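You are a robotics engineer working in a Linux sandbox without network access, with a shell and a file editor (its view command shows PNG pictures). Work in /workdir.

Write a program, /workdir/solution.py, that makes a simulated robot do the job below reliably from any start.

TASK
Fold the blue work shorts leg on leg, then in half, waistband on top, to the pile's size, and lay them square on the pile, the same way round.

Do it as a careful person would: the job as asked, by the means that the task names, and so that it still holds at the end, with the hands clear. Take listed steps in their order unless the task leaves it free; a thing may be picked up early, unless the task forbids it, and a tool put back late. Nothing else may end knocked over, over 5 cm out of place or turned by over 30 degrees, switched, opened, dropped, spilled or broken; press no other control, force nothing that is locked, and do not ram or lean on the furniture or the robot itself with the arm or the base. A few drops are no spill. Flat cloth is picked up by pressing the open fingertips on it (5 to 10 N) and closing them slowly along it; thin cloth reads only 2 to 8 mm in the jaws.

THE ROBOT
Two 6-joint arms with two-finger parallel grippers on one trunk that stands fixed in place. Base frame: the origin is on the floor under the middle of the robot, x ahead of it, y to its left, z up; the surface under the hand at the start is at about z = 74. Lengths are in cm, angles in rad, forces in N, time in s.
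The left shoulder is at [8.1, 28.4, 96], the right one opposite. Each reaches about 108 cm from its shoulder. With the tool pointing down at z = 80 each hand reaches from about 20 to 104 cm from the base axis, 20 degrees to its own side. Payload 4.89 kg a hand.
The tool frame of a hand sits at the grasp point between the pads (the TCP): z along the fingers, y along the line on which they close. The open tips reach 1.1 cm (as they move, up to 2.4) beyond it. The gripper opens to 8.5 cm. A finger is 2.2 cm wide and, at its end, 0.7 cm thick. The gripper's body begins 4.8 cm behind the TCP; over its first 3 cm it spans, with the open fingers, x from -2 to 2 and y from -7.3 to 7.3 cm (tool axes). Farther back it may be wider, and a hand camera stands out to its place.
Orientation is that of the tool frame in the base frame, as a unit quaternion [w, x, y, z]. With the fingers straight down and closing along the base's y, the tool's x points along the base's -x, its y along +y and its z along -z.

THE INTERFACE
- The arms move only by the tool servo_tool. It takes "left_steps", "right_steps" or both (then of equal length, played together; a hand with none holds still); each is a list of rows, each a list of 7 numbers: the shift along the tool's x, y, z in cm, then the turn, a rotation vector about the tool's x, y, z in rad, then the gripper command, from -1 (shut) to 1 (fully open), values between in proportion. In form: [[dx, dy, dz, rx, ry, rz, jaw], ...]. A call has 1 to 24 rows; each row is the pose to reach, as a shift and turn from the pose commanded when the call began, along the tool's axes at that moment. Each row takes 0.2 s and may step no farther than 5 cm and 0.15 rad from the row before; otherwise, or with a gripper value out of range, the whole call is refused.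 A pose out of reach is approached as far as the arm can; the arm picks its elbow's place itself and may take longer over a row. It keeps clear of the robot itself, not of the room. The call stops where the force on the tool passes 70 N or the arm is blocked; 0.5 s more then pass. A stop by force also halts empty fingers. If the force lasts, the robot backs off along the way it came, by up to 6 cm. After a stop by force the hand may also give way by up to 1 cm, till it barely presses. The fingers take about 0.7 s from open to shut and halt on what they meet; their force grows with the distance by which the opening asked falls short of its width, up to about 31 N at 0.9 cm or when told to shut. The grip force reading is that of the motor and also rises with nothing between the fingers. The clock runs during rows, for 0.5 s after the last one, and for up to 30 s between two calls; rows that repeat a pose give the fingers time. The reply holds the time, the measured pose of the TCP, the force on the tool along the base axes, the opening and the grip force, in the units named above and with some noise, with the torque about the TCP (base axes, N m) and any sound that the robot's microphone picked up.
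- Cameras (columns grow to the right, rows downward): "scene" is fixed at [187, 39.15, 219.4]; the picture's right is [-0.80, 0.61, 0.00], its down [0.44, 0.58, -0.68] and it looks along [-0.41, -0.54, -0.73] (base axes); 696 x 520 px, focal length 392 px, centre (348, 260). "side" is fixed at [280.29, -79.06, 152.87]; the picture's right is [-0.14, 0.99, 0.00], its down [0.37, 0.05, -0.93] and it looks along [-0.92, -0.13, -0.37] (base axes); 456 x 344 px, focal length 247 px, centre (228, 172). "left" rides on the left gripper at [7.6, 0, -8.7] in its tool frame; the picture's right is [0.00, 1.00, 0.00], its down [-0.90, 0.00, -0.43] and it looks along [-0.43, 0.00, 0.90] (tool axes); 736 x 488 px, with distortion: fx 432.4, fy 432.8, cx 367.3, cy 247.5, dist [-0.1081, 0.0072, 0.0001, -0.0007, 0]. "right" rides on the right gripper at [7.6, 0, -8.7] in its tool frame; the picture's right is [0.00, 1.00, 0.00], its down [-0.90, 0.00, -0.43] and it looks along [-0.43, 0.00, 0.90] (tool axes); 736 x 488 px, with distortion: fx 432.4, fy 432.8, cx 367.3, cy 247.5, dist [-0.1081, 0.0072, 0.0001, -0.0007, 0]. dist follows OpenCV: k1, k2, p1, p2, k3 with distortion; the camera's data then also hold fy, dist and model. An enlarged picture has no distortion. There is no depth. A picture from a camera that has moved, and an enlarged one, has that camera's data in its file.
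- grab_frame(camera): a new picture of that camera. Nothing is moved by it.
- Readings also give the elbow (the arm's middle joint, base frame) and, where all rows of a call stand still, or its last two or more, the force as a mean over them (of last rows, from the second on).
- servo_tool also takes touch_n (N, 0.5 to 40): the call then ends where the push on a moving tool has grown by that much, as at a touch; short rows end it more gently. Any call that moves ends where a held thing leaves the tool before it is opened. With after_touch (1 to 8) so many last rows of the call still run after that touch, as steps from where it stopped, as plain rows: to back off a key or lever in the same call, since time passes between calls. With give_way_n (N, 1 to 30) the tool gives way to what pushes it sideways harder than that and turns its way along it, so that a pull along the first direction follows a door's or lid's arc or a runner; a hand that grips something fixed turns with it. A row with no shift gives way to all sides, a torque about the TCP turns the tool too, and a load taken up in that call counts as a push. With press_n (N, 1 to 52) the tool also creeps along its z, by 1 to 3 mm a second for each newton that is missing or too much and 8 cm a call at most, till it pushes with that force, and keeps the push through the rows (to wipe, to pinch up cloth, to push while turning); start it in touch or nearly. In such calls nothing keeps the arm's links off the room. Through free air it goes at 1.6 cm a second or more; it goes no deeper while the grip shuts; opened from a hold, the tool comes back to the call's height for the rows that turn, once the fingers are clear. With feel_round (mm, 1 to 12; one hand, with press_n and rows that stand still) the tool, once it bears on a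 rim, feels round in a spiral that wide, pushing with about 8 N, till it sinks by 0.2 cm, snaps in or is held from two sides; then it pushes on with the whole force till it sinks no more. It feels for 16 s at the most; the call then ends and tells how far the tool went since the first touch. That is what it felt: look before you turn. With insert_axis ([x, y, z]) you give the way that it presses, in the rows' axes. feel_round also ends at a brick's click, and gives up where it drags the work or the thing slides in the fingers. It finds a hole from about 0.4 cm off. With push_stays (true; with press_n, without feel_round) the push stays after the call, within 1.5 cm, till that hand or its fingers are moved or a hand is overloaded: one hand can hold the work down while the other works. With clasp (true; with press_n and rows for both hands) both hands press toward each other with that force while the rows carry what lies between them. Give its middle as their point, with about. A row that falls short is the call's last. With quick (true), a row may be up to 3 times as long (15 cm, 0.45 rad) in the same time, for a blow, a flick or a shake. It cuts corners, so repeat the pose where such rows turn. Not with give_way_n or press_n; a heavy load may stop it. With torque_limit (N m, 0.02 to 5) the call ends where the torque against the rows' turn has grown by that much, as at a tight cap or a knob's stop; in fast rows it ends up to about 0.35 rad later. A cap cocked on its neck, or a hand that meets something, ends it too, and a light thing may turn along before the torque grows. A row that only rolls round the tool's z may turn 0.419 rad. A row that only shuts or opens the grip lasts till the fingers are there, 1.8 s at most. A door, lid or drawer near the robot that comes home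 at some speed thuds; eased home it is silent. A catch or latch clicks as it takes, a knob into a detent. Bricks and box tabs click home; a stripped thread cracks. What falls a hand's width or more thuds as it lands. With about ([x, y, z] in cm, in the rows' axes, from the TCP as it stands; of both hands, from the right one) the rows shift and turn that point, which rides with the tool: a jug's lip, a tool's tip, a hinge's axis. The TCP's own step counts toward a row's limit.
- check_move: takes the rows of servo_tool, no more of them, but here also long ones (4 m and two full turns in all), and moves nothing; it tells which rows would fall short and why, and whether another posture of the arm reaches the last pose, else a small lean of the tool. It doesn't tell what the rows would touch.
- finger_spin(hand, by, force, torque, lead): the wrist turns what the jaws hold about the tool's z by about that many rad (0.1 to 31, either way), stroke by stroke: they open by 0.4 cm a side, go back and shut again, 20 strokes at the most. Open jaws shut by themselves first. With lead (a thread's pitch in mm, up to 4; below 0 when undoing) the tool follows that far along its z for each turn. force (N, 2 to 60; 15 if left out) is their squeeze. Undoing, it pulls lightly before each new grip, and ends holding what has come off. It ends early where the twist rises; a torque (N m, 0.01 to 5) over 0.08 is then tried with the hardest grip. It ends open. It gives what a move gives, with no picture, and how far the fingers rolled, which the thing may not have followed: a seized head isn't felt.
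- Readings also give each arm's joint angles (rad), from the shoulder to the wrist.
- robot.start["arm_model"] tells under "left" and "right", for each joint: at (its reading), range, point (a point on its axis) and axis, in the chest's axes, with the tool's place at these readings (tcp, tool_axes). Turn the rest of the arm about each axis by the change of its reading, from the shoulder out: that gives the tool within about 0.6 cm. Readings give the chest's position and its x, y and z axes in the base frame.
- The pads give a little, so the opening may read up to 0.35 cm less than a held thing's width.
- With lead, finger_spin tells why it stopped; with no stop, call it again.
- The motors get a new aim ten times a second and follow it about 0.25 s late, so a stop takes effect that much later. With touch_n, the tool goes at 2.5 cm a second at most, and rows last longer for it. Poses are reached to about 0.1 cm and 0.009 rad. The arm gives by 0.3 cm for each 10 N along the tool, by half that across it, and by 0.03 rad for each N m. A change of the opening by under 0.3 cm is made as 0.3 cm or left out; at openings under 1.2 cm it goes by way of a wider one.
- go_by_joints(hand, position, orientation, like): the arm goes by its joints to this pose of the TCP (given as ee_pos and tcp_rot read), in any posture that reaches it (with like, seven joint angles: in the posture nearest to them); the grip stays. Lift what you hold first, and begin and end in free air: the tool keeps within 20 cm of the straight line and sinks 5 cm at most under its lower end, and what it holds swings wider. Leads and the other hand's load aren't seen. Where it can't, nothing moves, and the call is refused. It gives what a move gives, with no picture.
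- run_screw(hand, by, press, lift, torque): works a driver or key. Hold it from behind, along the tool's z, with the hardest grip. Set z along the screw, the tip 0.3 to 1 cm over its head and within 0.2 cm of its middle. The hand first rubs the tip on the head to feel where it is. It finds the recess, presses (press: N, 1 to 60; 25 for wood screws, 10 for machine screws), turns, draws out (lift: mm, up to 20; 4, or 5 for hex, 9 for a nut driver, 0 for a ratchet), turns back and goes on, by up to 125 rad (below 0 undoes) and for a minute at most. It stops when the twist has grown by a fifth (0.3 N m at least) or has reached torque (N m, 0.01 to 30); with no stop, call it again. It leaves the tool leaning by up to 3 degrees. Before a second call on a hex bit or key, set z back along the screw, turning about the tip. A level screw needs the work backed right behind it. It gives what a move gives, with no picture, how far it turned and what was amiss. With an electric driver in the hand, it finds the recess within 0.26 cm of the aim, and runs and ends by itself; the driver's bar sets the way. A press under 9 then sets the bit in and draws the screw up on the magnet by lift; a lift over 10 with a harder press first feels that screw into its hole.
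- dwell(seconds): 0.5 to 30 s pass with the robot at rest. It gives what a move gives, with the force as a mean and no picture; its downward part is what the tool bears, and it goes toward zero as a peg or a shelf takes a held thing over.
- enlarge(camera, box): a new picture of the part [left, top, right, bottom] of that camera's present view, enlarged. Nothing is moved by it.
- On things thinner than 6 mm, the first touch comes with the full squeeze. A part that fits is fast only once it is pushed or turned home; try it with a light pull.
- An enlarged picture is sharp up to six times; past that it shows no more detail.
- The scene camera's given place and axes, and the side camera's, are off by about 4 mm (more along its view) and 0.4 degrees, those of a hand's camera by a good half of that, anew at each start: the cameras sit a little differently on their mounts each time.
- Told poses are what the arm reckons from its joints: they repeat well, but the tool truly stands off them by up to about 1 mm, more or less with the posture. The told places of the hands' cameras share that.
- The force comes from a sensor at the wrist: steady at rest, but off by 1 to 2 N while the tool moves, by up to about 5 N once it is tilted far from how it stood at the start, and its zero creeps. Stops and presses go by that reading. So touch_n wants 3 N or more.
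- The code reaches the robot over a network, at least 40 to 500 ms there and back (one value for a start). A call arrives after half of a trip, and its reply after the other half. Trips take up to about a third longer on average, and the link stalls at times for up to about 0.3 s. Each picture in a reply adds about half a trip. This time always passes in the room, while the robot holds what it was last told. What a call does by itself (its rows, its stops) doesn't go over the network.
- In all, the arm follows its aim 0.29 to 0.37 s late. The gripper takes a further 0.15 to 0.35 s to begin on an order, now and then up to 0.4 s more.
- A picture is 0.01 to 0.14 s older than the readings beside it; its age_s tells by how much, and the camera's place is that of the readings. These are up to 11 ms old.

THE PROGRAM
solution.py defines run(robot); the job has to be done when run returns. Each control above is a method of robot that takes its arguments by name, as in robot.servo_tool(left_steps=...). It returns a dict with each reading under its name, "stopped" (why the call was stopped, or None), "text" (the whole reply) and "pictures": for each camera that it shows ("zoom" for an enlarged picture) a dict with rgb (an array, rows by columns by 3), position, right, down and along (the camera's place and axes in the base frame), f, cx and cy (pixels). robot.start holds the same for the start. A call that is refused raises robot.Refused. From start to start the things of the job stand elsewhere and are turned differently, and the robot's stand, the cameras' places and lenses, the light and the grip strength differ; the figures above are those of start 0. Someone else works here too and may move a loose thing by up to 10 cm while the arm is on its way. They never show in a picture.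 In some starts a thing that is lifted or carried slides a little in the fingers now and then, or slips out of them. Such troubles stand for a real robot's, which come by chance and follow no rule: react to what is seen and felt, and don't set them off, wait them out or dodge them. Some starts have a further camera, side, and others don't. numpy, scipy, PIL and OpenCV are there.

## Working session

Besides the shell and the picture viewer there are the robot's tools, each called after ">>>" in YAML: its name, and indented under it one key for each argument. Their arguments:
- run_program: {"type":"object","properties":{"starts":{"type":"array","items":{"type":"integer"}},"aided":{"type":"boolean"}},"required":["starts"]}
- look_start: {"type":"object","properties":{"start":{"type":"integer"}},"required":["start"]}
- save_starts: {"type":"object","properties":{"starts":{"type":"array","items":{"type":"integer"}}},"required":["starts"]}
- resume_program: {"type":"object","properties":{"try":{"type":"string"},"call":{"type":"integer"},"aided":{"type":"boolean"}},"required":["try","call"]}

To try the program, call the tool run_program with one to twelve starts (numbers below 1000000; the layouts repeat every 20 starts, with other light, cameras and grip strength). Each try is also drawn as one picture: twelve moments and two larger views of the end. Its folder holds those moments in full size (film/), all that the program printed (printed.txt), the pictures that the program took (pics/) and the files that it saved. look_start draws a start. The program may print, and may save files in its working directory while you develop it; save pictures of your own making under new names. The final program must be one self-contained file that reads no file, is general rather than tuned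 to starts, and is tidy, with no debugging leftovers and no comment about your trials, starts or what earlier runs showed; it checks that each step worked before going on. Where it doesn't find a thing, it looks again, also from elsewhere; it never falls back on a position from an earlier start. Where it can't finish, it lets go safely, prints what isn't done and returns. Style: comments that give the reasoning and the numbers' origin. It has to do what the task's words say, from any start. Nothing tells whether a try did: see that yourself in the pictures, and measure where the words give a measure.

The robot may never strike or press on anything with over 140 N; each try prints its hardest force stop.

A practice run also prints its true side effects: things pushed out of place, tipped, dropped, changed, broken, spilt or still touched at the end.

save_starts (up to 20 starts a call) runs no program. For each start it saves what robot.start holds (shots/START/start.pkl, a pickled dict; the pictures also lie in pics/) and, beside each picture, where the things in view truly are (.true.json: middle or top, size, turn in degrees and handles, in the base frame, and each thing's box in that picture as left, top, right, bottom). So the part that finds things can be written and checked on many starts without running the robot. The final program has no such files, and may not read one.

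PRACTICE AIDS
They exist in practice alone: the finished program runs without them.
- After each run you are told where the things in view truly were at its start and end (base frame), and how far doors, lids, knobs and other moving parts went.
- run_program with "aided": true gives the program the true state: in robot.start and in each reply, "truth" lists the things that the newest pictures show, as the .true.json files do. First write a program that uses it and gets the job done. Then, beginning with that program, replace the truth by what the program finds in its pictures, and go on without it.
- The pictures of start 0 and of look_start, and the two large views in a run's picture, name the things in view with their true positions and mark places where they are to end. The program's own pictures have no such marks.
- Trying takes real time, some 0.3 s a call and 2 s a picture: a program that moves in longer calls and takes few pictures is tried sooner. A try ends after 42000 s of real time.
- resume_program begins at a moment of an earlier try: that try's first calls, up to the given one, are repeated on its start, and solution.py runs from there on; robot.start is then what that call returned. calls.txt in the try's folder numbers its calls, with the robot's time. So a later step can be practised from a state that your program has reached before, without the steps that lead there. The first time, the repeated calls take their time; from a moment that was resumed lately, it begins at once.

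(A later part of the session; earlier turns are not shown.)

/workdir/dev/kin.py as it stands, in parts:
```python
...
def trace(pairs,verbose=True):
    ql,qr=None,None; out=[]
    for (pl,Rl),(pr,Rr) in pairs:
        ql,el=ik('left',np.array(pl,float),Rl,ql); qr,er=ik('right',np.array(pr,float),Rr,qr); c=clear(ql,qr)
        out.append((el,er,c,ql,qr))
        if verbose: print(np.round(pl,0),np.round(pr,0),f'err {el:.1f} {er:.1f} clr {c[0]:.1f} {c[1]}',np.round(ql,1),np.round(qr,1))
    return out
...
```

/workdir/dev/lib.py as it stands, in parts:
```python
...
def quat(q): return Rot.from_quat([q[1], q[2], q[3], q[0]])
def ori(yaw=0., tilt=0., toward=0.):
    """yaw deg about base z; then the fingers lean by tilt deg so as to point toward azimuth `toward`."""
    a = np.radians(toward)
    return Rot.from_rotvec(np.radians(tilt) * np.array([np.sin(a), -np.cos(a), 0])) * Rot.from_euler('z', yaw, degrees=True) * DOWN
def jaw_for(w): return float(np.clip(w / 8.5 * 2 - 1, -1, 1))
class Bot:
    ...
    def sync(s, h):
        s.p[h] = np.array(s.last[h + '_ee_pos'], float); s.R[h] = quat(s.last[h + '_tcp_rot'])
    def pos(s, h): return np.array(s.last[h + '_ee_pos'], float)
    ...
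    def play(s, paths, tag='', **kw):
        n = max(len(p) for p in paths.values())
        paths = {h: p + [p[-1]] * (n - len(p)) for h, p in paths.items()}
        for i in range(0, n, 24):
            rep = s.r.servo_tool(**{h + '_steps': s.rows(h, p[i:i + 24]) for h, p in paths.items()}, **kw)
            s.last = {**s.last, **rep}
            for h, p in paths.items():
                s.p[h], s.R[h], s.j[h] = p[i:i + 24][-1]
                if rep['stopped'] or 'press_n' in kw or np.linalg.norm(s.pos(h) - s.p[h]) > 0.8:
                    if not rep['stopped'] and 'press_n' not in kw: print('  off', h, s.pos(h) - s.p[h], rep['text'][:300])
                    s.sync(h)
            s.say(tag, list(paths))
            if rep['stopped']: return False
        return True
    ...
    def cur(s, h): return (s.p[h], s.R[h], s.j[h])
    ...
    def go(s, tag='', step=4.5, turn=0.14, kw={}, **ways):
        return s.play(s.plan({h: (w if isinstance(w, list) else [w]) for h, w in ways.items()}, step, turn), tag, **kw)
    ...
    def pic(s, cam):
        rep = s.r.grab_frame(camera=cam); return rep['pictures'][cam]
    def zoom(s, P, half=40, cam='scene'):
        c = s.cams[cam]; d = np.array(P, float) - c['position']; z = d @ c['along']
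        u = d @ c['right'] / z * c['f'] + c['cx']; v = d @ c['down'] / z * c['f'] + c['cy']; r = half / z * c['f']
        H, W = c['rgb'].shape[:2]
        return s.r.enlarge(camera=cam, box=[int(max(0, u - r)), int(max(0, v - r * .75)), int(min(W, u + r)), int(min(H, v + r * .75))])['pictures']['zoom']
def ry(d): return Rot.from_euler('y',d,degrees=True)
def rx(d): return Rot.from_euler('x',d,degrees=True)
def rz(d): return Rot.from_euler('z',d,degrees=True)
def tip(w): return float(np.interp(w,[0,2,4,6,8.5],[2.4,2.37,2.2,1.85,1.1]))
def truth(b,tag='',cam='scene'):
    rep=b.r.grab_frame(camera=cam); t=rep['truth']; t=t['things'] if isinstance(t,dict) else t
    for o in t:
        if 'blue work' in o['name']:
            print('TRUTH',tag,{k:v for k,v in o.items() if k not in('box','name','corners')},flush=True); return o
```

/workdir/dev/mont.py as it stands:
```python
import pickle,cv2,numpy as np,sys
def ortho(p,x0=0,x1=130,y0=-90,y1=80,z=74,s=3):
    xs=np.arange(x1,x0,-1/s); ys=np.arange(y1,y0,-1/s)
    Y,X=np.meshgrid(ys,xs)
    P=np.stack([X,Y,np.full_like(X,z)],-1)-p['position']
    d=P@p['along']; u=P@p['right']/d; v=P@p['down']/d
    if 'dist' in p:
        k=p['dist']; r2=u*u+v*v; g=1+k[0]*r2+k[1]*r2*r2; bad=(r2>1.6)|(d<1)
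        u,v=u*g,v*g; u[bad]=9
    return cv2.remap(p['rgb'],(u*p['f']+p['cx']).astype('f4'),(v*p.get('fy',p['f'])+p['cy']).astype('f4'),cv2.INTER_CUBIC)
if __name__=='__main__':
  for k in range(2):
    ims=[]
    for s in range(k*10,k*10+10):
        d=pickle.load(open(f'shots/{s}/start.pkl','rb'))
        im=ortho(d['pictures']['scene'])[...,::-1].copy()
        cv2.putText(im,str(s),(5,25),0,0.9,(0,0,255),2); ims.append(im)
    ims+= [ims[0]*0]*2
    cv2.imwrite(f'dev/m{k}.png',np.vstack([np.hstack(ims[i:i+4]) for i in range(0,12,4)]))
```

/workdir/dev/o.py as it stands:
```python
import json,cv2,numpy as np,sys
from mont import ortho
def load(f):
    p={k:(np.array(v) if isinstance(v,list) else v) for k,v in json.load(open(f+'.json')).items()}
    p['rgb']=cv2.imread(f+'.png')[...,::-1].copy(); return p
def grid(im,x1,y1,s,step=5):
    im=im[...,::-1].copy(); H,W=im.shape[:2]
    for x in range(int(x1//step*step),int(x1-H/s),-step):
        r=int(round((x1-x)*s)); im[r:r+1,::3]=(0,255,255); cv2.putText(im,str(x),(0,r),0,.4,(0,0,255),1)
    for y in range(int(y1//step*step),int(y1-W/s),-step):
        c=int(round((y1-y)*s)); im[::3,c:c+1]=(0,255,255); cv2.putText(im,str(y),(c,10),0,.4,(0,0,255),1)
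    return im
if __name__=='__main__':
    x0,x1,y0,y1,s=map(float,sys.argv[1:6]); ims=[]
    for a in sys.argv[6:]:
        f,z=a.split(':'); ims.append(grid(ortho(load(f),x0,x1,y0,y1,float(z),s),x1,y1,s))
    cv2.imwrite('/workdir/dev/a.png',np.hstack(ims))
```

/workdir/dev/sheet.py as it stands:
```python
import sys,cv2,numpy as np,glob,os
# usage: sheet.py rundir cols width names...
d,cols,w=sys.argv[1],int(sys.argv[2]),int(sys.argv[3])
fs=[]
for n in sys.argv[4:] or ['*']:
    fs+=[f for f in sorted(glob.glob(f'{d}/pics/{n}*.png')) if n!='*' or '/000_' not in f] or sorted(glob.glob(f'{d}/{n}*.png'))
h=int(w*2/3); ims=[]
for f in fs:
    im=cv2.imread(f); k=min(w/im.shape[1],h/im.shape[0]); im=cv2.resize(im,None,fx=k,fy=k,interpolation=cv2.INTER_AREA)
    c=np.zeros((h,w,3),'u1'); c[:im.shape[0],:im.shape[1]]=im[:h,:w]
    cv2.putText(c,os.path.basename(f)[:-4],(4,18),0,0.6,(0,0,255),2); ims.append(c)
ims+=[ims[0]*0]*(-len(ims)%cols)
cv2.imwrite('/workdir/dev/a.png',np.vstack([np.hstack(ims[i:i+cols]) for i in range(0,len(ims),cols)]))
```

View /workdir/dev/a.png

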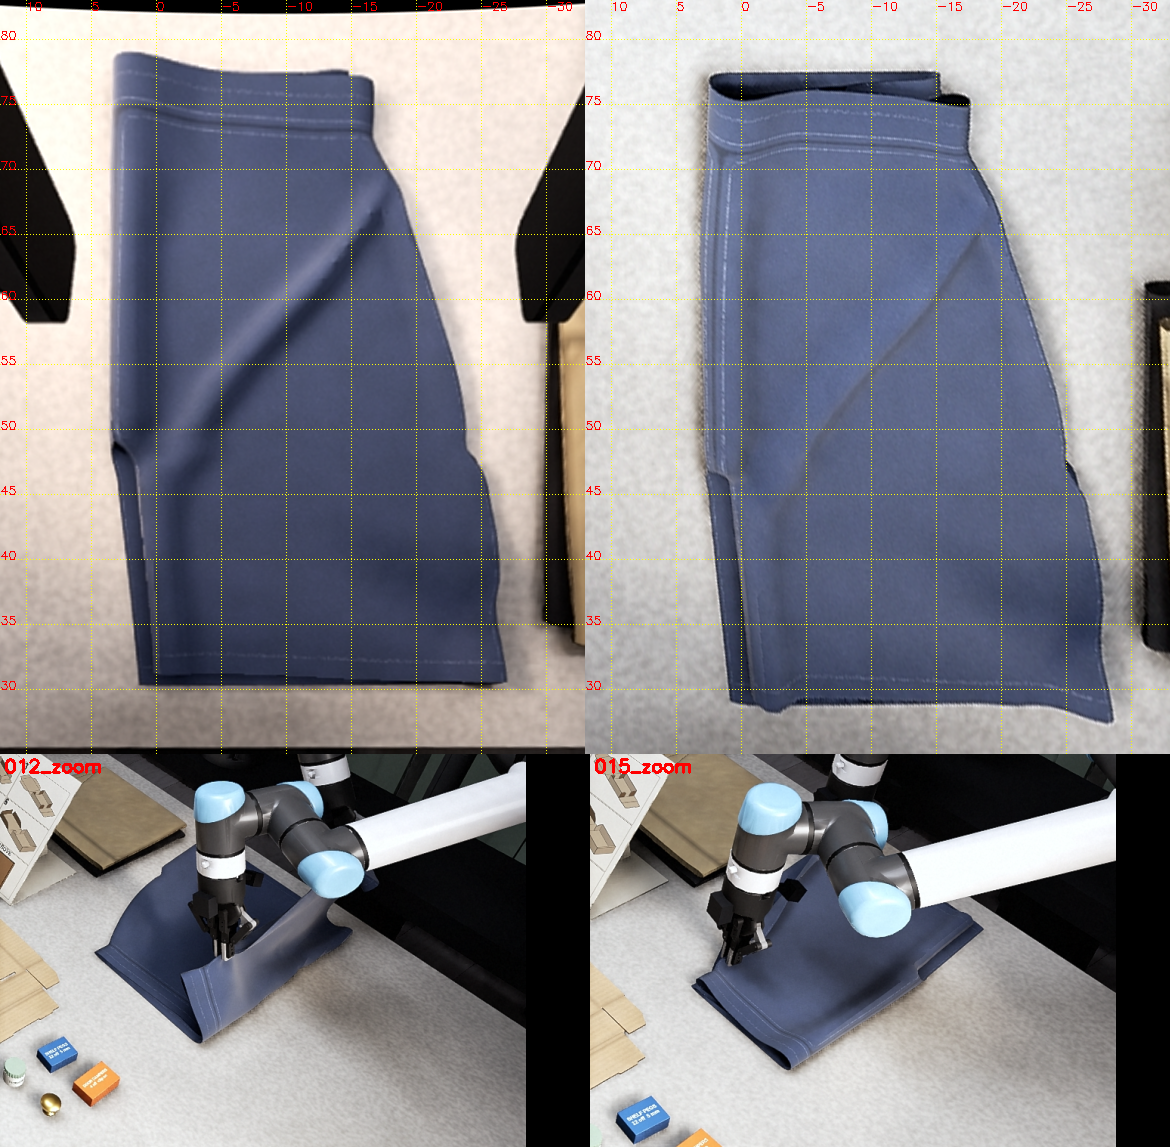

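```bash
cd /workdir; python3 - <<'E'
s=open('dev/lib.py').read()
s=s.replace("""                if rep['stopped'] or 'press_n' in kw or np.linalg.norm(s.pos(h) - s.p[h]) > 0.8:
                    if not rep['stopped'] and 'press_n' not in kw: print('  off', h, s.pos(h) - s.p[h], rep['text'][:300])
                    s.sync(h)
""","""                off = s.pos(h) - s.p[h]; ang = (s.R[h].inv() * quat(s.last[h + '_tcp_rot'])).magnitude()
                if 'press_n' not in kw and (np.linalg.norm(off) > 0.4 or ang > .015): print('  off', h, off.round(2), round(ang, 3))
                if ang > 0.04: s.sync(h)
                s.p[h] = s.pos(h) - (np.array([0, 0, .025 * kw['press_n']]) if 'press_n' in kw else 0)
""")
open('dev/lib.py','w').write(s)
E
cat > dev/p1.py <<'E'
H=('left','right')
def thing(b,name):
    t=b.r.start['truth']; t=t['things'] if isinstance(t,dict) else t
    return [o for o in t if name in o['name']][0]
def phase1(b):
    o=thing(b,'blue work'); c=np.array(o['own_corners']); m=(c[0]+c[1])/2; n=np.array(o['neck'])
    F=rz(np.degrees(np.arctan2(n[1]-m[1],n[0]-m[0]))); O=np.array([m[0],m[1],74.])
    W=3.4; j=jaw_for(W)
    edge={'left':np.array([39,22.7,0]),'right':np.array([3.5,31.15,0])}
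    yaw={'left':16,'right':8}
    nrm={h:rz(yaw[h]).apply([0,1,0]) for h in H}; R0={h:F*rz(yaw[h])*ori() for h in H}
    p={h:O+F.apply(edge[h]+nrm[h]*(.3-W/2))+[0,0,tip(W)+.4] for h in H}
    b.go('pre', left=[(p['left']+[0,0,14],R0['left'],j),(p['left']+[0,0,4],),(p['left']+[0,0,.3],)], right=[(p['right']+[0,-25,10],R0['right'],j),(p['right']+[0,-6,4],),(p['right']+[0,0,.3],)])
    b.play({h:[b.cur(h)]*5 for h in H},'press',press_n=7)
    ws=np.linspace(W,.4,8)[1:]; N={h:F.apply(nrm[h]) for h in H}
    b.play({h:[(b.p[h]-N[h]*(W-w)/2,b.R[h],jaw_for(w) if w>1.2 else -1) for w in ws]+[(b.p[h]-N[h]*(W-.4)/2,b.R[h],-1)]*2 for h in H},'pinch',press_n=7)
    P={'left':[],'right':[]}
    for h in H:
        q=F.inv().apply(b.p[h]-O); d=q[1]
        for a in np.linspace(0,np.pi,25)[1:]:
            s=a/np.pi; roll=np.interp(s,[0,.25,.7,1],[0,35,35,10]) if h=='right' else np.interp(s,[0,.4,.7,1],[0,20,20,10])
            P[h].append((O+F.apply([q[0],d*np.cos(a)+.4*s,q[2]+.65*d*abs(np.sin(a))**1.3+1.9*s]),F*rx(roll)*rz(yaw[h]*np.cos(a))*ori(),-1))
    b.play(P,'flip'); b.pic('left'); b.pic('right'); truth(b,'flipped')
    j=jaw_for(2.5); N={h:F.apply(rz(-yaw[h]).apply([0,-1,0])) for h in H}
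    b.play({h:[(b.p[h],b.R[h],j)]+[(b.p[h]+N[h]*k+[0,0,z],b.R[h],j) for k,z in((1,0),(2,.1),(3,.3),(4,.8),(4.5,2),(4.5,4))] for h in P},'release')
    b.go('look', left=(O+[25,15,25],ori(90,20,-90),1), right=(O+[17,-25,38],ori(0,15,180),1))
    b.pic('right'); b.zoom(O+[24,-12,2],40); truth(b,'end1')
    return O,F
E
cat > dev/p2.py <<'E'
def phase2(b,O,F,pc,pyaw,W=6.,TL=40,TR=40,rot=(15,25)):
    j=jaw_for(W); Lw=27.7
    con={'left':np.array([48-Lw,-4.2,0]),'right':np.array([48-Lw,-25.,0])}
    R0={'left':ori(90,TL,-90),'right':ori(-90,TR,90)}
    # lower corner of the tip on the cloth
    q={h:con[h]+[0,0,.7]+R0[h].apply([1.1,0,-tip(W)]) for h in H}
    p={h:O+F.apply(q[h]) for h in H}
    b.go('pre2', **{h:[(p[h]+[0,0,12],F*R0[h],j),(p[h]+[0,0,3],),(p[h]+[0,0,.5],)] for h in H})
    ax=[float(v) for v in (R0['left'].inv().apply([0,0,-1])+R0['right'].inv().apply([0,0,-1]))/2]; print(ax)
    b.play({h:[b.cur(h)]*6 for h in H},'press2',press_n=8,insert_axis=ax)
    b.pic('left'); b.pic('right')
    ws=np.linspace(W,1,8)[1:]
    b.play({h:[(b.p[h]-b.R[h].apply([0,0,tip(w)-tip(W)]),b.R[h],jaw_for(w) if w>1.2 else -1) for w in ws]+[(b.p[h]-b.R[h].apply([0,0,2.4-tip(W)]),b.R[h],-1)]*2 for h in H},'pinch2',press_n=8,insert_axis=ax)
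    b.pic('left'); b.pic('right'); b.zoom(O+[24,-12,2],40); truth(b,'pinched2')
    q={h:F.inv().apply(b.p[h]-O)-[48-Lw,0,0] for h in H}
    G=rz(pyaw); PO=np.array([pc[0],pc[1],0])+G.apply([-13.6,15.85+.3,0])  # near left corner
    def at(u,z,k=0): return {h:(PO+G.apply([u+q[h][0],q[h][1],z]),G*ry(-k*rot[i])*R0[h],-1) for i,h in enumerate(H)}
    zt=77.2+Lw+1.
    b.go('lift',step=3,**{h:[(b.p[h]+[0,0,2],),(np.r_[b.p[h][:2],zt],)] for h in H})
    b.zoom(O+[20,-12,15],45); truth(b,'lifted')
    a=at(29,zt); s=(1-np.cos(np.linspace(0,np.pi,19)[1:]))/2
    b.play({h:[(b.p[h]+(a[h][0]-b.p[h])*t,b.R[h]*Rot.from_rotvec((b.R[h].inv()*a[h][1]).as_rotvec()*t),-1) for t in s] for h in H},'carry')
    b.pic('left'); b.pic('right'); b.zoom(np.r_[pc,88],45); truth(b,'carried')
    way=[at(28,zt-2.5),at(16,77.2+15,.3)]
    b.go('lay1',step=1.8,**{h:[w[h] for w in way] for h in H}); b.zoom(np.r_[pc,82],35); truth(b,'lay1')
    way=[at(7,77.2+6,.9),at(2.3,77.2+3.3,1)]
    b.go('lay2',step=1.8,**{h:[w[h] for w in way] for h in H}); b.pic('left'); b.pic('right'); b.zoom(np.r_[pc,82],35); truth(b,'lay2')
    j=jaw_for(4)
    b.play({h:[(b.p[h],b.R[h],j)]*2+[(b.p[h]+G.apply([-k,0,z]),b.R[h],j) for k,z in((.5,.5),(1,1.5),(1.5,3),(1.5,5),(0,8))] for h in H},'release2')
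    truth(b,'released2')
    b.go('look2', left=[(b.p['left']+[8,15,5],),([50,5,100],ori(45,10,-90),1)], right=[(b.p['right']+[8,0,8],),(np.r_[pc,112]+[-4,0,0],ori(0,20,180),1)])
    b.pic('right'); b.zoom(np.r_[pc,79],25); truth(b,'end2','right')
E
cat > dev/e5.py <<'E'
def run(robot):
    b = Bot(robot); b.cams = robot.start['pictures']
    O,F=phase1(b)
    phase2(b,O,F,[46.8,-45.7],-1)
E
cat > dev/mk.sh <<'E'
#!/bin/bash
cd /workdir/dev; cat lib.py "$@" > /workdir/solution.py; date
E
dev/mk.sh p1.py p2.py e5.py; cd dev; python3 - <<'E'
from kin import *
print(ori(90,40,-90).as_matrix().round(2)); print(ori(-90,40,90).as_matrix().round(2))
Rl,Rr=ori(90,40,-90),ori(-90,40,90)
pr=[(([50,2,77],Rl),([50,-21,77],Rr)),(([50,2,106],Rl),([50,-21,106],Rr)),(([62,-32.5,106],Rl),([62,-55.5,106],Rr)),(([35.5,-32.5,80.5],ry(-15)*Rl),([35.5,-55.5,80.5],ry(-25)*Rr)),(([34,-32.5,85.5],ry(-15)*Rl),([34,-55.5,85.5],ry(-25)*Rr))]
trace(pr)
E
```

```text
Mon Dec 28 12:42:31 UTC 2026
[[-0.   -1.    0.  ]
 [-0.77  0.   -0.64]
 [ 0.64 -0.   -0.77]]
[[-0.    1.    0.  ]
 [ 0.77  0.    0.64]
 [ 0.64  0.   -0.77]]
[50  2 77] [ 50 -21  77] err 0.0 0.0 clr 8.5 Rtool-fore [0.2 0.6 2.2 3.  0.9 1.9] [-0.2  0.5  2.3  2.6  0.9  1.3]
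[ 50   2 106] [ 50 -21 106] err 0.0 0.0 clr 8.5 Rtool-fore [0.2 0.1 1.9 2.2 0.9 1.9] [-0.2 -0.1  2.   1.7  0.9  1.3]
[ 62. -32. 106.] [ 62. -56. 106.] err 0.0 0.0 clr 8.7 Ltool-fore [0.6 0.9 0.8 2.1 1.  2.3] [-0.7  0.3  1.4  1.3  1.1  0.7]
[ 36. -32.  80.] [ 36. -56.  80.] err 0.0 0.0 clr 5.9 Lcam-Rsh [1.  0.9 1.7 3.2 1.4 2.5] [-1.3  0.2  2.5  2.   1.1 -0.1]
[ 34. -32.  86.] [ 34. -56.  86.] err 0.0 0.0 clr 4.3 Lcam-Rsh [1.  0.8 1.7 3.2 1.4 2.5] [-1.4 -0.   2.4  1.8  1.1 -0.1]
```

>>> run_program:
  starts: [7]
  aided: true

```text
start 7: the program ran to its end; ended at 54 s after 43 calls; force stops 0; side effects: none; picture: runs/006_start7/film.png
truly, at the start (base frame, cm): blue work shorts middle [53.8, 5.0, 74.3], its own corners (two of the hem, then the upper outer ends) [[30.0, 36.7, 74.7], [30.0, -26.7, 74.7], [78.0, -14.8, 74.7], [77.9, 24.5, 75.1]], the middle of its top edge [78.0, 5.0, 74.2], 100% lying open; folded beige shorts middle [46.8, -45.7, 76.4], turned -91.0 degrees; folded black shorts middle [46.0, -45.8, 74.8], turned -93.0 degrees
truly, at the end (base frame, cm): blue work shorts middle [46.5, -43.6, 78.2], its own corners (two of the hem, then the upper outer ends) [[50.5, -60.6, 77.3], [54.0, -61.3, 76.7], [62.3, -50.0, 76.6], [62.0, -48.3, 79.5]], the middle of its top edge [62.4, -30.3, 78.1], 32% lying open; folded beige shorts middle [46.8, -45.7, 76.4], turned -91.0 degrees; folded black shorts middle [46.0, -45.8, 74.8], turned -93.0 degrees; spares box leaflet middle [73.9, -55.0, 87.3], turned 90.0 degrees
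truly, parts that move: spares box right front ear turns from 90 (shut) to 0 (open) degrees: -0 at the start, -0 to -0 on the way, -0 at the end; spares box right side turns from 90 (shut) to 0 (open) degrees: 0 at the start, 0 to 0 on the way, 0 at the end; spares box wall top turns from 90 (shut) to 0 (open) degrees: -0 at the start, -0 to -0 on the way, -0 at the end; spares box front wall turns from 90 (shut) to 0 (open) degrees: -0 at the start, -0 to -0 on the way, -0 at the end; spares box inner wall turns from 90 (shut) to 0 (open) degrees: 0 at the start, 0 to 0 on the way, 0 at the end; spares box right back ear turns from 90 (shut) to 0 (open) degrees: 0 at the start, 0 to 0 on the way, 0 at the end; spares box back wall turns from 90 (shut) to 0 (open) degrees: -0 at the start, -0 to -0 on the way, -0 at the end; spares box right lid wing turns from 90 (shut) to 0 (open) degrees: 0 at the start, 0 to 0 on the way, 0 at the end
20.63, 76.98] F=[-1.9, 3.7, 7.8] w=1.0 g=24.2
TRUTH pinched2 {'centre': [53.7, -9.1, 74.6], 'top_z': 77.5, 'own_corners': [[33.9, -26.0, 76.2], [32.8, -27.3, 74.2], [75.5, -15.6, 74.4], [75.1, -14.3, 75.8]], 'lies_open': 0.46, 'neck': [75.8, 3.9, 75.5]}
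[lift] t=33.8 wall=2437 stop=None | l p=[50.27, 1.51, 105.75] F=[-1.8, -1.2, -2.2] w=0.68 g=14.0 | r p=[50.31, -20.69, 105.68] F=[-1.5, 1.3, -5.7] w=0.96 g=22.7
TRUTH lifted {'centre': [51.0, -9.1, 92.9], 'top_z': 105.7, 'own_corners': [[46.3, -24.7, 86.8], [49.5, -26.7, 85.0], [51.3, -15.4, 77.3], [56.3, -13.7, 78.8]], 'lies_open': 0.09, 'neck': [56.5, 2.7, 78.5]}
[carry] t=38.3 wall=2553 stop=None | l p=[62.36, -33.18, 105.89] F=[-1.8, -1.3, -1.2] w=0.68 g=14.1 | r p=[62.13, -55.47, 105.86] F=[-1.1, 1.6, -5.0] w=0.96 g=22.5
TRUTH carried {'centre': [62.4, -43.9, 93.0], 'top_z': 105.9, 'own_corners': [[58.2, -60.0, 87.0], [61.6, -61.6, 85.2], [61.3, -50.2, 77.5], [66.3, -48.5, 78.5]], 'lies_open': 0.08, 'neck': [66.5, -32.1, 78.2]}
[lay1] t=41.9 wall=2683 stop=None | l p=[49.39, -33.02, 92.25] F=[-1.4, -1.8, -0.3] w=0.68 g=14.4 | r p=[49.12, -55.18, 92.2] F=[-1.5, 1.2, -4.4] w=0.96 g=22.5
TRUTH lay1 {'centre': [52.1, -43.7, 81.7], 'top_z': 92.2, 'own_corners': [[50.2, -60.2, 77.3], [54.9, -60.8, 75.4], [62.3, -50.3, 74.1], [64.8, -48.8, 74.9]], 'lies_open': 0.2, 'neck': [63.5, -31.0, 74.1]}
[lay2] t=45.1 wall=2800 stop=None | l p=[35.86, -32.82, 80.83] F=[2.3, -1.7, 6.9] w=0.72 g=15.1 | r p=[35.38, -54.96, 80.63] F=[-1.9, 3.6, 2.8] w=0.96 g=22.6
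TRUTH lay2 {'centre': [46.4, -43.6, 78.1], 'top_z': 81.0, 'own_corners': [[50.5, -60.6, 77.3], [54.0, -61.3, 76.9], [62.3, -50.1, 76.8], [61.9, -48.2, 79.8]], 'lies_open': 0.31, 'neck': [62.3, -30.5, 78.6]}
  off left [-0.18  0.09 -0.37] 0.004
[release2] t=49.5 wall=2934 stop=None | l p=[35.68, -32.73, 88.46] F=[-2.2, -1.4, -0.8] w=4.0 g=0.1 | r p=[35.41, -55.0, 88.57] F=[-2.1, 1.6, -3.2] w=4.04 g=0.0
TRUTH released2 {'centre': [46.5, -43.6, 78.2], 'top_z': 81.1, 'own_corners': [[50.5, -60.6, 77.3], [54.0, -61.3, 76.7], [62.3, -50.0, 76.6], [62.0, -48.3, 79.5]], 'lies_open': 0.32, 'neck': [62.4, -30.3, 78.1]}
[look2] t=53.5 wall=2945 stop=None | l p=[50.04, 4.97, 99.99] F=[0.0, -0.3, 0.0] w=8.52 g=0.0 | r p=[42.8, -45.73, 112.0] F=[1.0, -0.4, -1.1] w=8.52 g=0.1
TRUTH end2 {'centre': [46.5, -43.6, 78.2], 'top_z': 81.1, 'own_corners': [[50.5, -60.6, 77.3], [54.0, -61.3, 76.7], [62.3, -50.0, 76.6], [62.0, -48.3, 79.5]], 'lies_open': 0.32, 'neck': [62.4, -30.3, 78.1]}
```

```bash
cd /workdir; rm runs/006_start7/pics/*scene.png; head -22 runs/006_start7/printed.txt; cat runs/006_start7/calls.txt | tr '\n' ';'; python3 dev/sheet.py runs/006_start7 4 500
```

```text
[pre] t=4.2 wall=1880 stop=None | l p=[69.4, 26.38, 76.98] F=[-0.1, 0.3, 0.3] w=3.41 g=0.0 | r p=[33.63, 34.78, 76.99] F=[0.0, -0.4, -0.1] w=3.35 g=0.0
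[press] t=5.9 wall=1927 stop=None | l p=[69.43, 26.34, 76.51] F=[-1.8, 0.0, 7.2] w=3.45 g=0.5 | r p=[33.66, 34.79, 76.54] F=[0.6, 0.6, 6.6] w=3.41 g=0.6
[pinch] t=8.4 wall=1987 stop=None | l p=[69.78, 25.01, 76.68] F=[-2.3, 2.9, 7.6] w=0.75 g=22.8 | r p=[33.94, 33.44, 76.68] F=[0.6, 1.8, 7.3] w=0.75 g=7.5
[flip] t=13.9 wall=2102 stop=None | l p=[69.77, -14.76, 78.27] F=[-2.5, 0.3, 0.0] w=0.52 g=16.3 | r p=[33.96, -23.19, 78.26] F=[2.9, 1.9, -0.8] w=0.64 g=5.0
TRUTH flipped {'centre': [54.1, -8.7, 74.7], 'top_z': 78.1, 'own_corners': [[31.5, -20.6, 76.1], [30.1, -26.8, 74.3], [78.0, -14.8, 74.4], [77.6, -13.5, 75.7]], 'lies_open': 0.51, 'neck': [78.0, 4.8, 74.9]}
[release] t=16.7 wall=2164 stop=None | l p=[68.58, -19.09, 82.26] F=[0.2, 0.3, -0.4] w=2.52 g=0.0 | r p=[33.25, -27.67, 82.15] F=[-0.6, 0.5, -1.4] w=2.56 g=0.1
[look] t=20.2 wall=2175 stop=None | l p=[54.99, 19.99, 98.98] F=[-0.7, -0.4, -0.5] w=8.52 g=0.0 | r p=[46.99, -20.01, 111.95] F=[0.7, -0.2, -0.5] w=8.52 g=0.0
TRUTH end1 {'centre': [54.2, -8.8, 74.6], 'top_z': 76.6, 'own_corners': [[30.9, -25.3, 76.3], [30.1, -26.8, 74.3], [78.0, -14.8, 74.4], [77.6, -13.5, 75.7]], 'lies_open': 0.51, 'neck': [78.0, 4.8, 74.9]}
[pre2] t=24.2 wall=2200 stop=None | l p=[50.24, 1.21, 77.28] F=[-1.5, -1.4, 0.0] w=6.04 g=0.1 | r p=[50.35, -20.32, 77.37] F=[-1.1, 0.4, -4.0] w=6.04 g=0.0
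[-0.6427876096865393, 0.0, 0.7660444431189781]
[press2] t=26.1 wall=2254 stop=None | l p=[50.26, 1.25, 76.54] F=[-2.6, -1.1, 8.1] w=6.08 g=0.8 | r p=[50.34, -20.36, 76.52] F=[-2.0, 1.8, 9.4] w=6.12 g=1.8
[pinch2] t=30.5 wall=2360 stop=None | l p=[50.28, 1.57, 77.01] F=[-1.7, -1.7, 8.1] w=1.2 g=21.2 | r p=[50.38, -20.63, 76.98] F=[-1.9, 3.7, 7.8] w=1.0 g=24.2
TRUTH pinched2 {'centre': [53.7, -9.1, 74.6], 'top_z': 77.5, 'own_corners': [[33.9, -26.0, 76.2], [32.8, -27.3, 74.2], [75.5, -15.6, 74.4], [75.1, -14.3, 75.8]], 'lies_open': 0.46, 'neck': [75.8, 3.9, 75.5]}
[lift] t=33.8 wall=2437 stop=None | l p=[50.27, 1.51, 105.75] F=[-1.8, -1.2, -2.2] w=0.68 g=14.0 | r p=[50.31, -20.69, 105.68] F=[-1.5, 1.3, -5.7] w=0.96 g=22.7
TRUTH lifted {'centre': [51.0, -9.1, 92.9], 'top_z': 105.7, 'own_corners': [[46.3, -24.7, 86.8], [49.5, -26.7, 85.0], [51.3, -15.4, 77.3], [56.3, -13.7, 78.8]], 'lies_open': 0.09, 'neck': [56.5, 2.7, 78.5]}
[carry] t=38.3 wall=2553 stop=None | l p=[62.36, -33.18, 105.89] F=[-1.8, -1.3, -1.2] w=0.68 g=14.1 | r p=[62.13, -55.47, 105.86] F=[-1.1, 1.6, -5.0] w=0.96 g=22.5
TRUTH carried {'centre': [62.4, -43.9, 93.0], 'top_z': 105.9, 'own_corners': [[58.2, -60.0, 87.0], [61.6, -61.6, 85.2], [61.3, -50.2, 77.5], [66.3, -48.5, 78.5]], 'lies_open': 0.08, 'neck': [66.5, -32.1, 78.2]}
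[lay1] t=41.9 wall=2683 stop=None | l p=[49.39, -33.02, 92.25] F=[-1.4, -1.8, -0.3] w=0.68 g=14.4 | r p=[49.12, -55.18, 92.2] F=[-1.5, 1.2, -4.4] w=0.96 g=22.5
TRUTH lay1 {'centre': [52.1, -43.7, 81.7], 'top_z': 92.2, 'own_corners': [[50.2, -60.2, 77.3], [54.9, -60.8, 75.4], [62.3, -50.3, 74.1], [64.8, -48.8, 74.9]], 'lies_open': 0.2, 'neck': [63.5, -31.0, 74.1]}
[lay2] t=45.1 wall=2800 stop=None | l p=[35.86, -32.82, 80.83] F=[2.3, -1.7, 6.9] w=0.72 g=15.1 | r p=[35.38, -54.96, 80.63] F=[-1.9, 3.6, 2.8] w=0.96 g=22.6
TRUTH lay2 {'centre': [46.4, -43.6, 78.1], 'top_z': 81.0, 'own_corners': [[50.5, -60.6, 77.3], [54.0, -61.3, 76.9], [62.3, -50.1, 76.8], [61.9, -48.2, 79.8]], 'lies_open': 0.31, 'neck': [62.3, -30.5, 78.6]}
  off left [-0.18  0.09 -0.37] 0.004
1 4.2 s servo_tool;2 5.9 s servo_tool;3 8.4 s servo_tool;4 13.9 s servo_tool;5 14.0 s grab_frame;6 14.1 s grab_frame;7 14.2 s grab_frame;8 16.7 s servo_tool;9 20.2 s servo_tool;10 20.3 s grab_frame;11 20.4 s enlarge;12 20.5 s grab_frame;13 24.2 s servo_tool;14 26.1 s servo_tool;15 26.2 s grab_frame;16 26.3 s grab_frame;17 30.5 s servo_tool;18 30.5 s grab_frame;19 30.6 s grab_frame;20 30.7 s enlarge;21 30.8 s grab_frame;22 33.8 s servo_tool;23 33.8 s enlarge;24 33.9 s grab_frame;25 38.3 s servo_tool;26 38.3 s grab_frame;27 38.4 s grab_frame;28 38.5 s enlarge;29 38.5 s grab_frame;30 41.9 s servo_tool;31 41.9 s enlarge;32 42.0 s grab_frame;33 45.1 s servo_tool;34 45.2 s grab_frame;35 45.3 s grab_frame;36 45.4 s enlarge;37 45.5 s grab_frame;38 49.5 s servo_tool;39 49.5 s grab_frame;40 53.5 s servo_tool;41 53.5 s grab_frame;42 53.6 s enlarge;43 53.7 s grab_frame;
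```

View /workdir/dev/a.png

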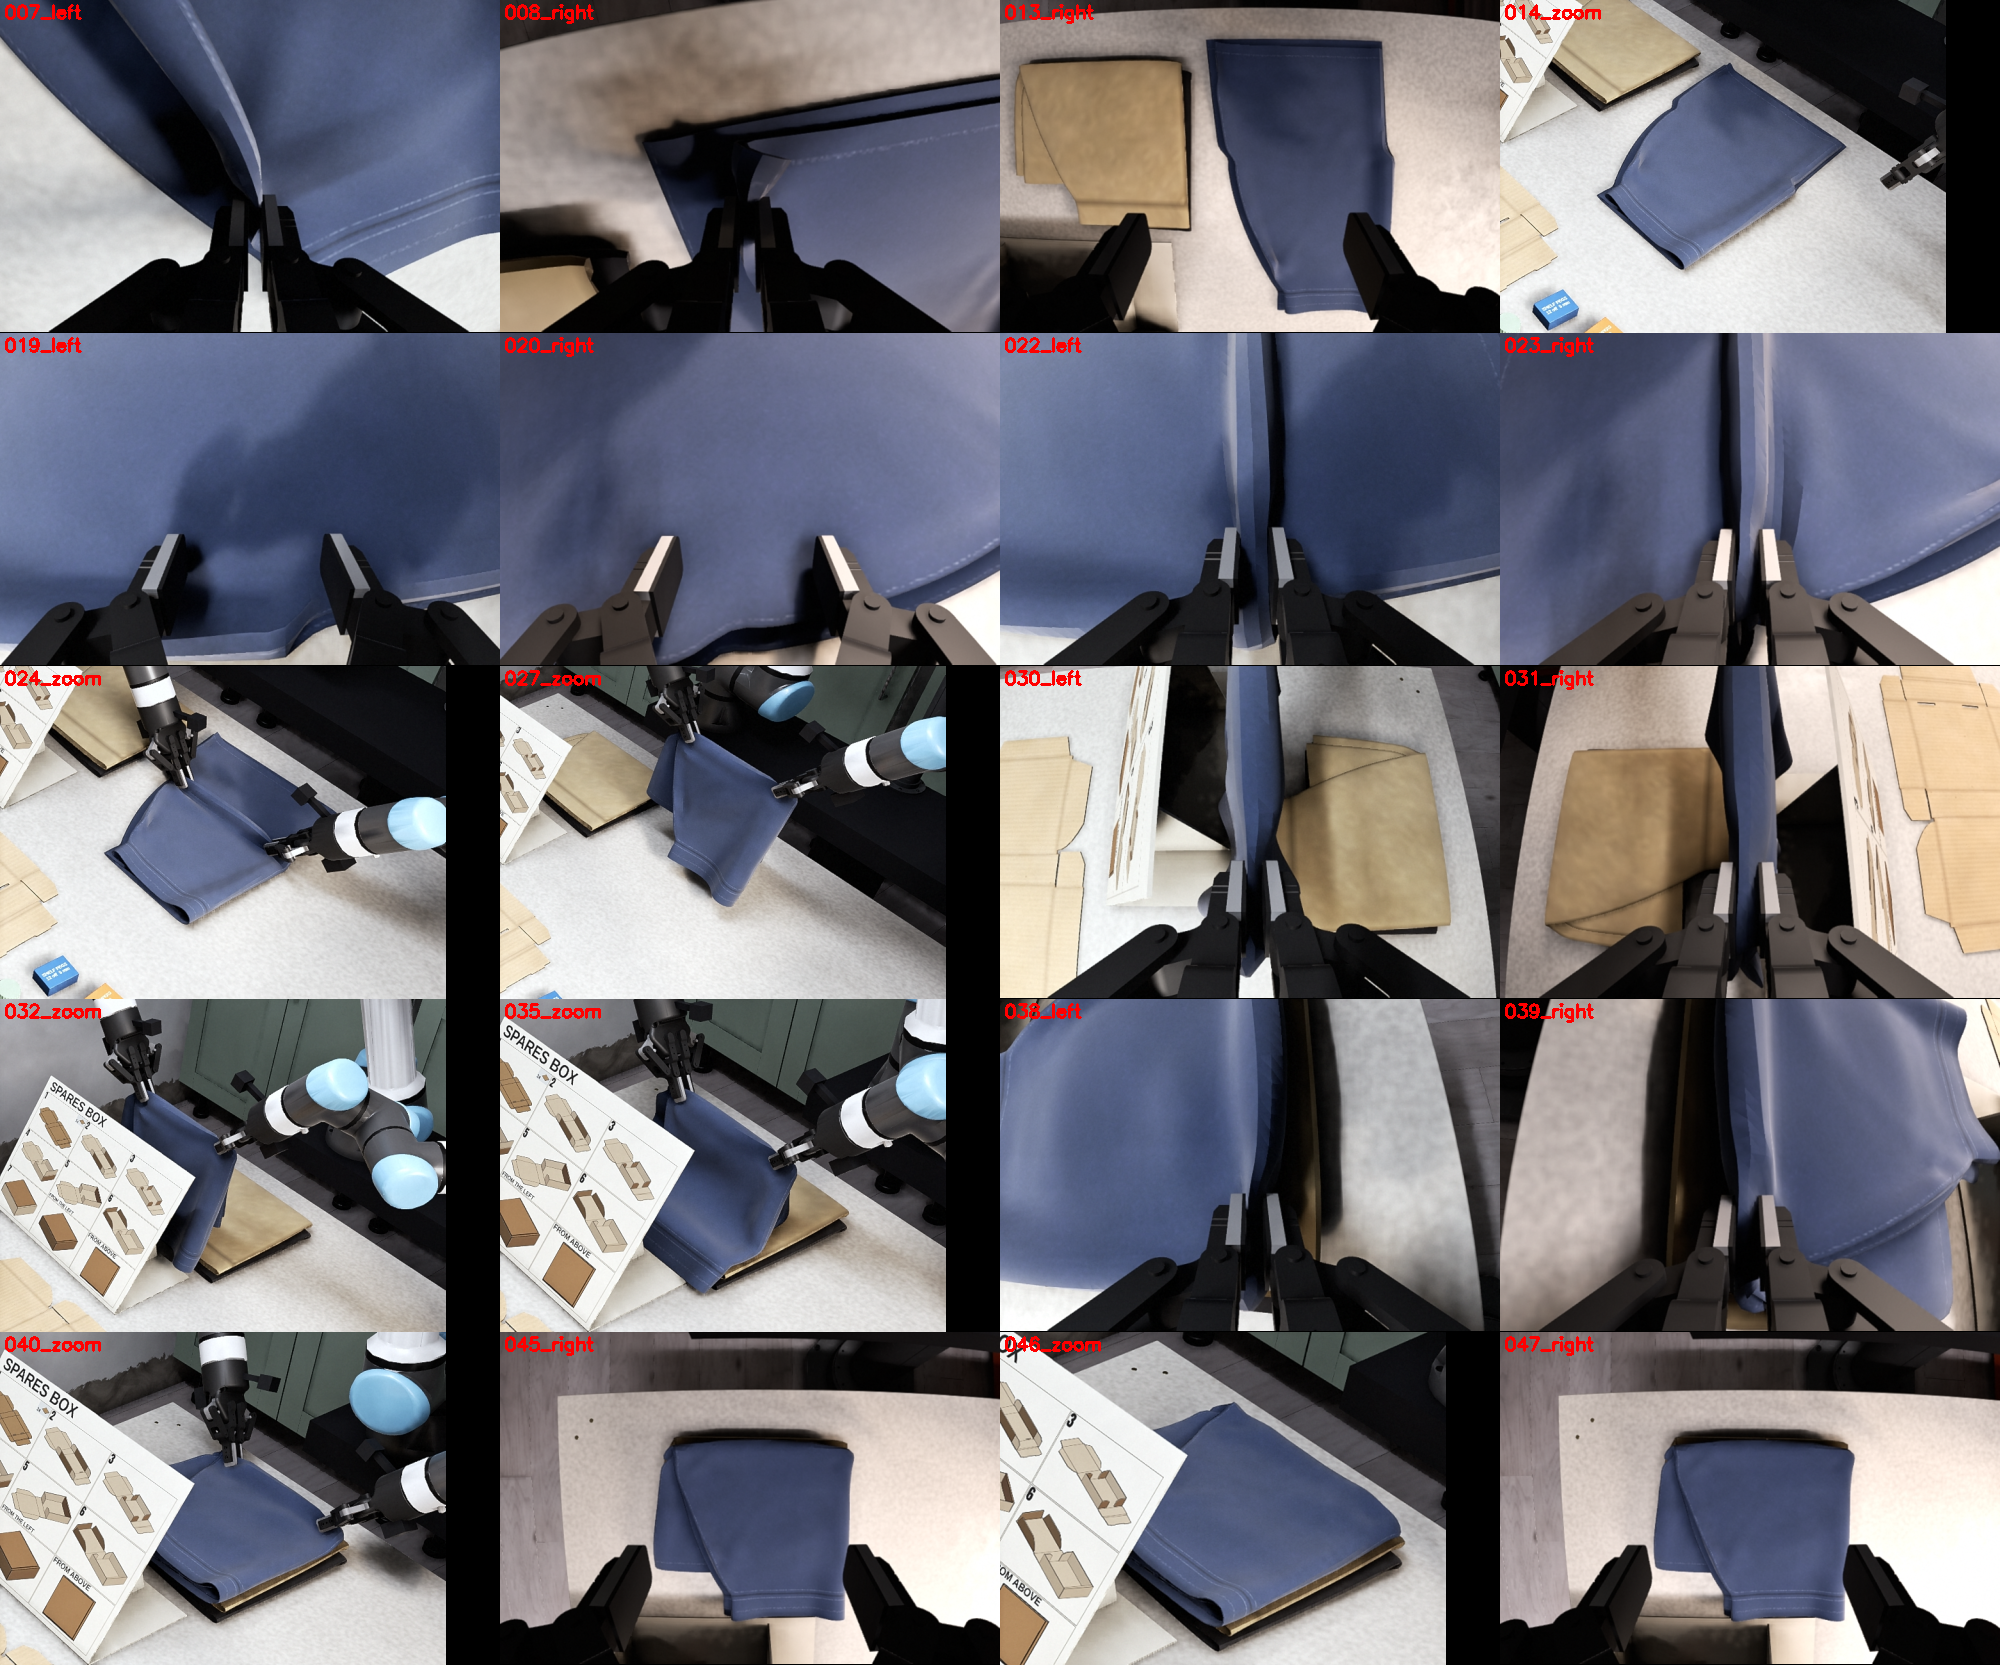

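```bash
cd /workdir; python3 dev/o.py 27 83 -66 10 10 runs/006_start7/pics/013_right:75 ; cp dev/a.png dev/b.png; python3 dev/o.py 27 67 -66 -24 14 runs/006_start7/pics/045_right:78.5; python3 -c "
import cv2,numpy as np
a=cv2.imread('dev/a.png');b=cv2.imread('dev/b.png');h=min(a.shape[0],b.shape[0]);t=np.hstack([b[:h],a[:h]])
c=np.hstack([cv2.imread('runs/006_start7/pics/046_zoom.png'),cv2.imread('runs/006_start7/pics/014_zoom.png')]);c=cv2.resize(c,(t.shape[1],c.shape[0]*t.shape[1]//c.shape[1]))
cv2.imwrite('dev/a.png',np.vstack([t,c]))"
```

```text
(no output)
```

View /workdir/dev/a.png

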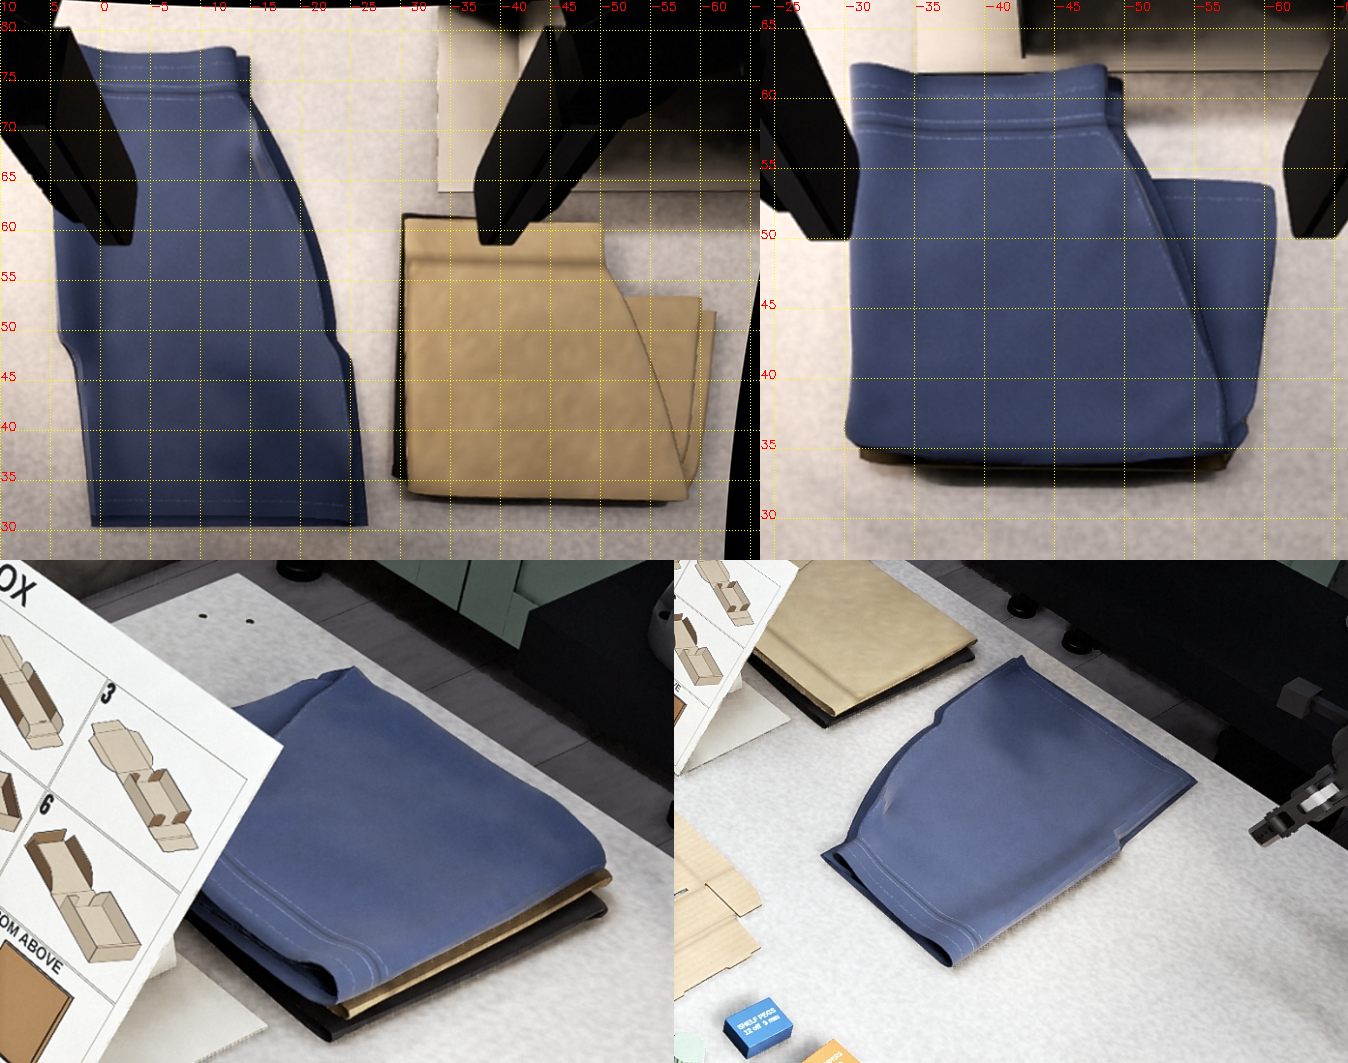

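```bash
cd /workdir; cat > dev/e6.py <<'E'
def run(robot):
    b = Bot(robot); b.cams = robot.start['pictures']; b.say=lambda *a:None
    o=thing(b,'blue work'); c=np.array(o['own_corners']); m=(c[0]+c[1])/2; n=np.array(o['neck'])
    F=rz(np.degrees(np.arctan2(n[1]-m[1],n[0]-m[0]))); O=np.array([m[0],m[1],74.])
    out=[]
    def shot(tag,cam):
        rep=robot.grab_frame(camera=cam); out.append((tag,cam,rep['pictures'][cam],{k:v for k,v in b.last.items() if k not in('pictures','truth')},rep['truth']))
    b.go('look', left=(O+[19,17,40],ori(0,15,180),1), right=(O+[19,-17,40],ori(0,15,180),1))
    shot('look','left'); shot('look','right')
    b.go('pile', right=([42,-52,114],ori(0,18,180),1)); shot('pile','right')
    edge={'left':np.array([39,22.7,0]),'right':np.array([3.5,31.15,0])}; yaw={'left':16,'right':8}; j=jaw_for(3.4)
    R0={h:F*rz(yaw[h])*ori() for h in H}; p={h:O+F.apply(edge[h])+[0,-1.4,7] for h in H}
    b.go('pre', left=[(p['left']+[0,0,20],R0['left'],j),(p['left']+[0,0,4],),(p['left'],)], right=[(p['right']+[4,-35,12],R0['right'],j),(p['right']+[0,-8,0],),(p['right'],)])
    shot('hover','left'); shot('hover','right'); shot('hover','scene')
    pickle.dump((out,{k:v for k,v in robot.start.items()}),open('survey.pkl','wb'))
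E
dev/mk.sh p1.py e6.py
```

```text
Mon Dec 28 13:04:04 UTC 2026
```

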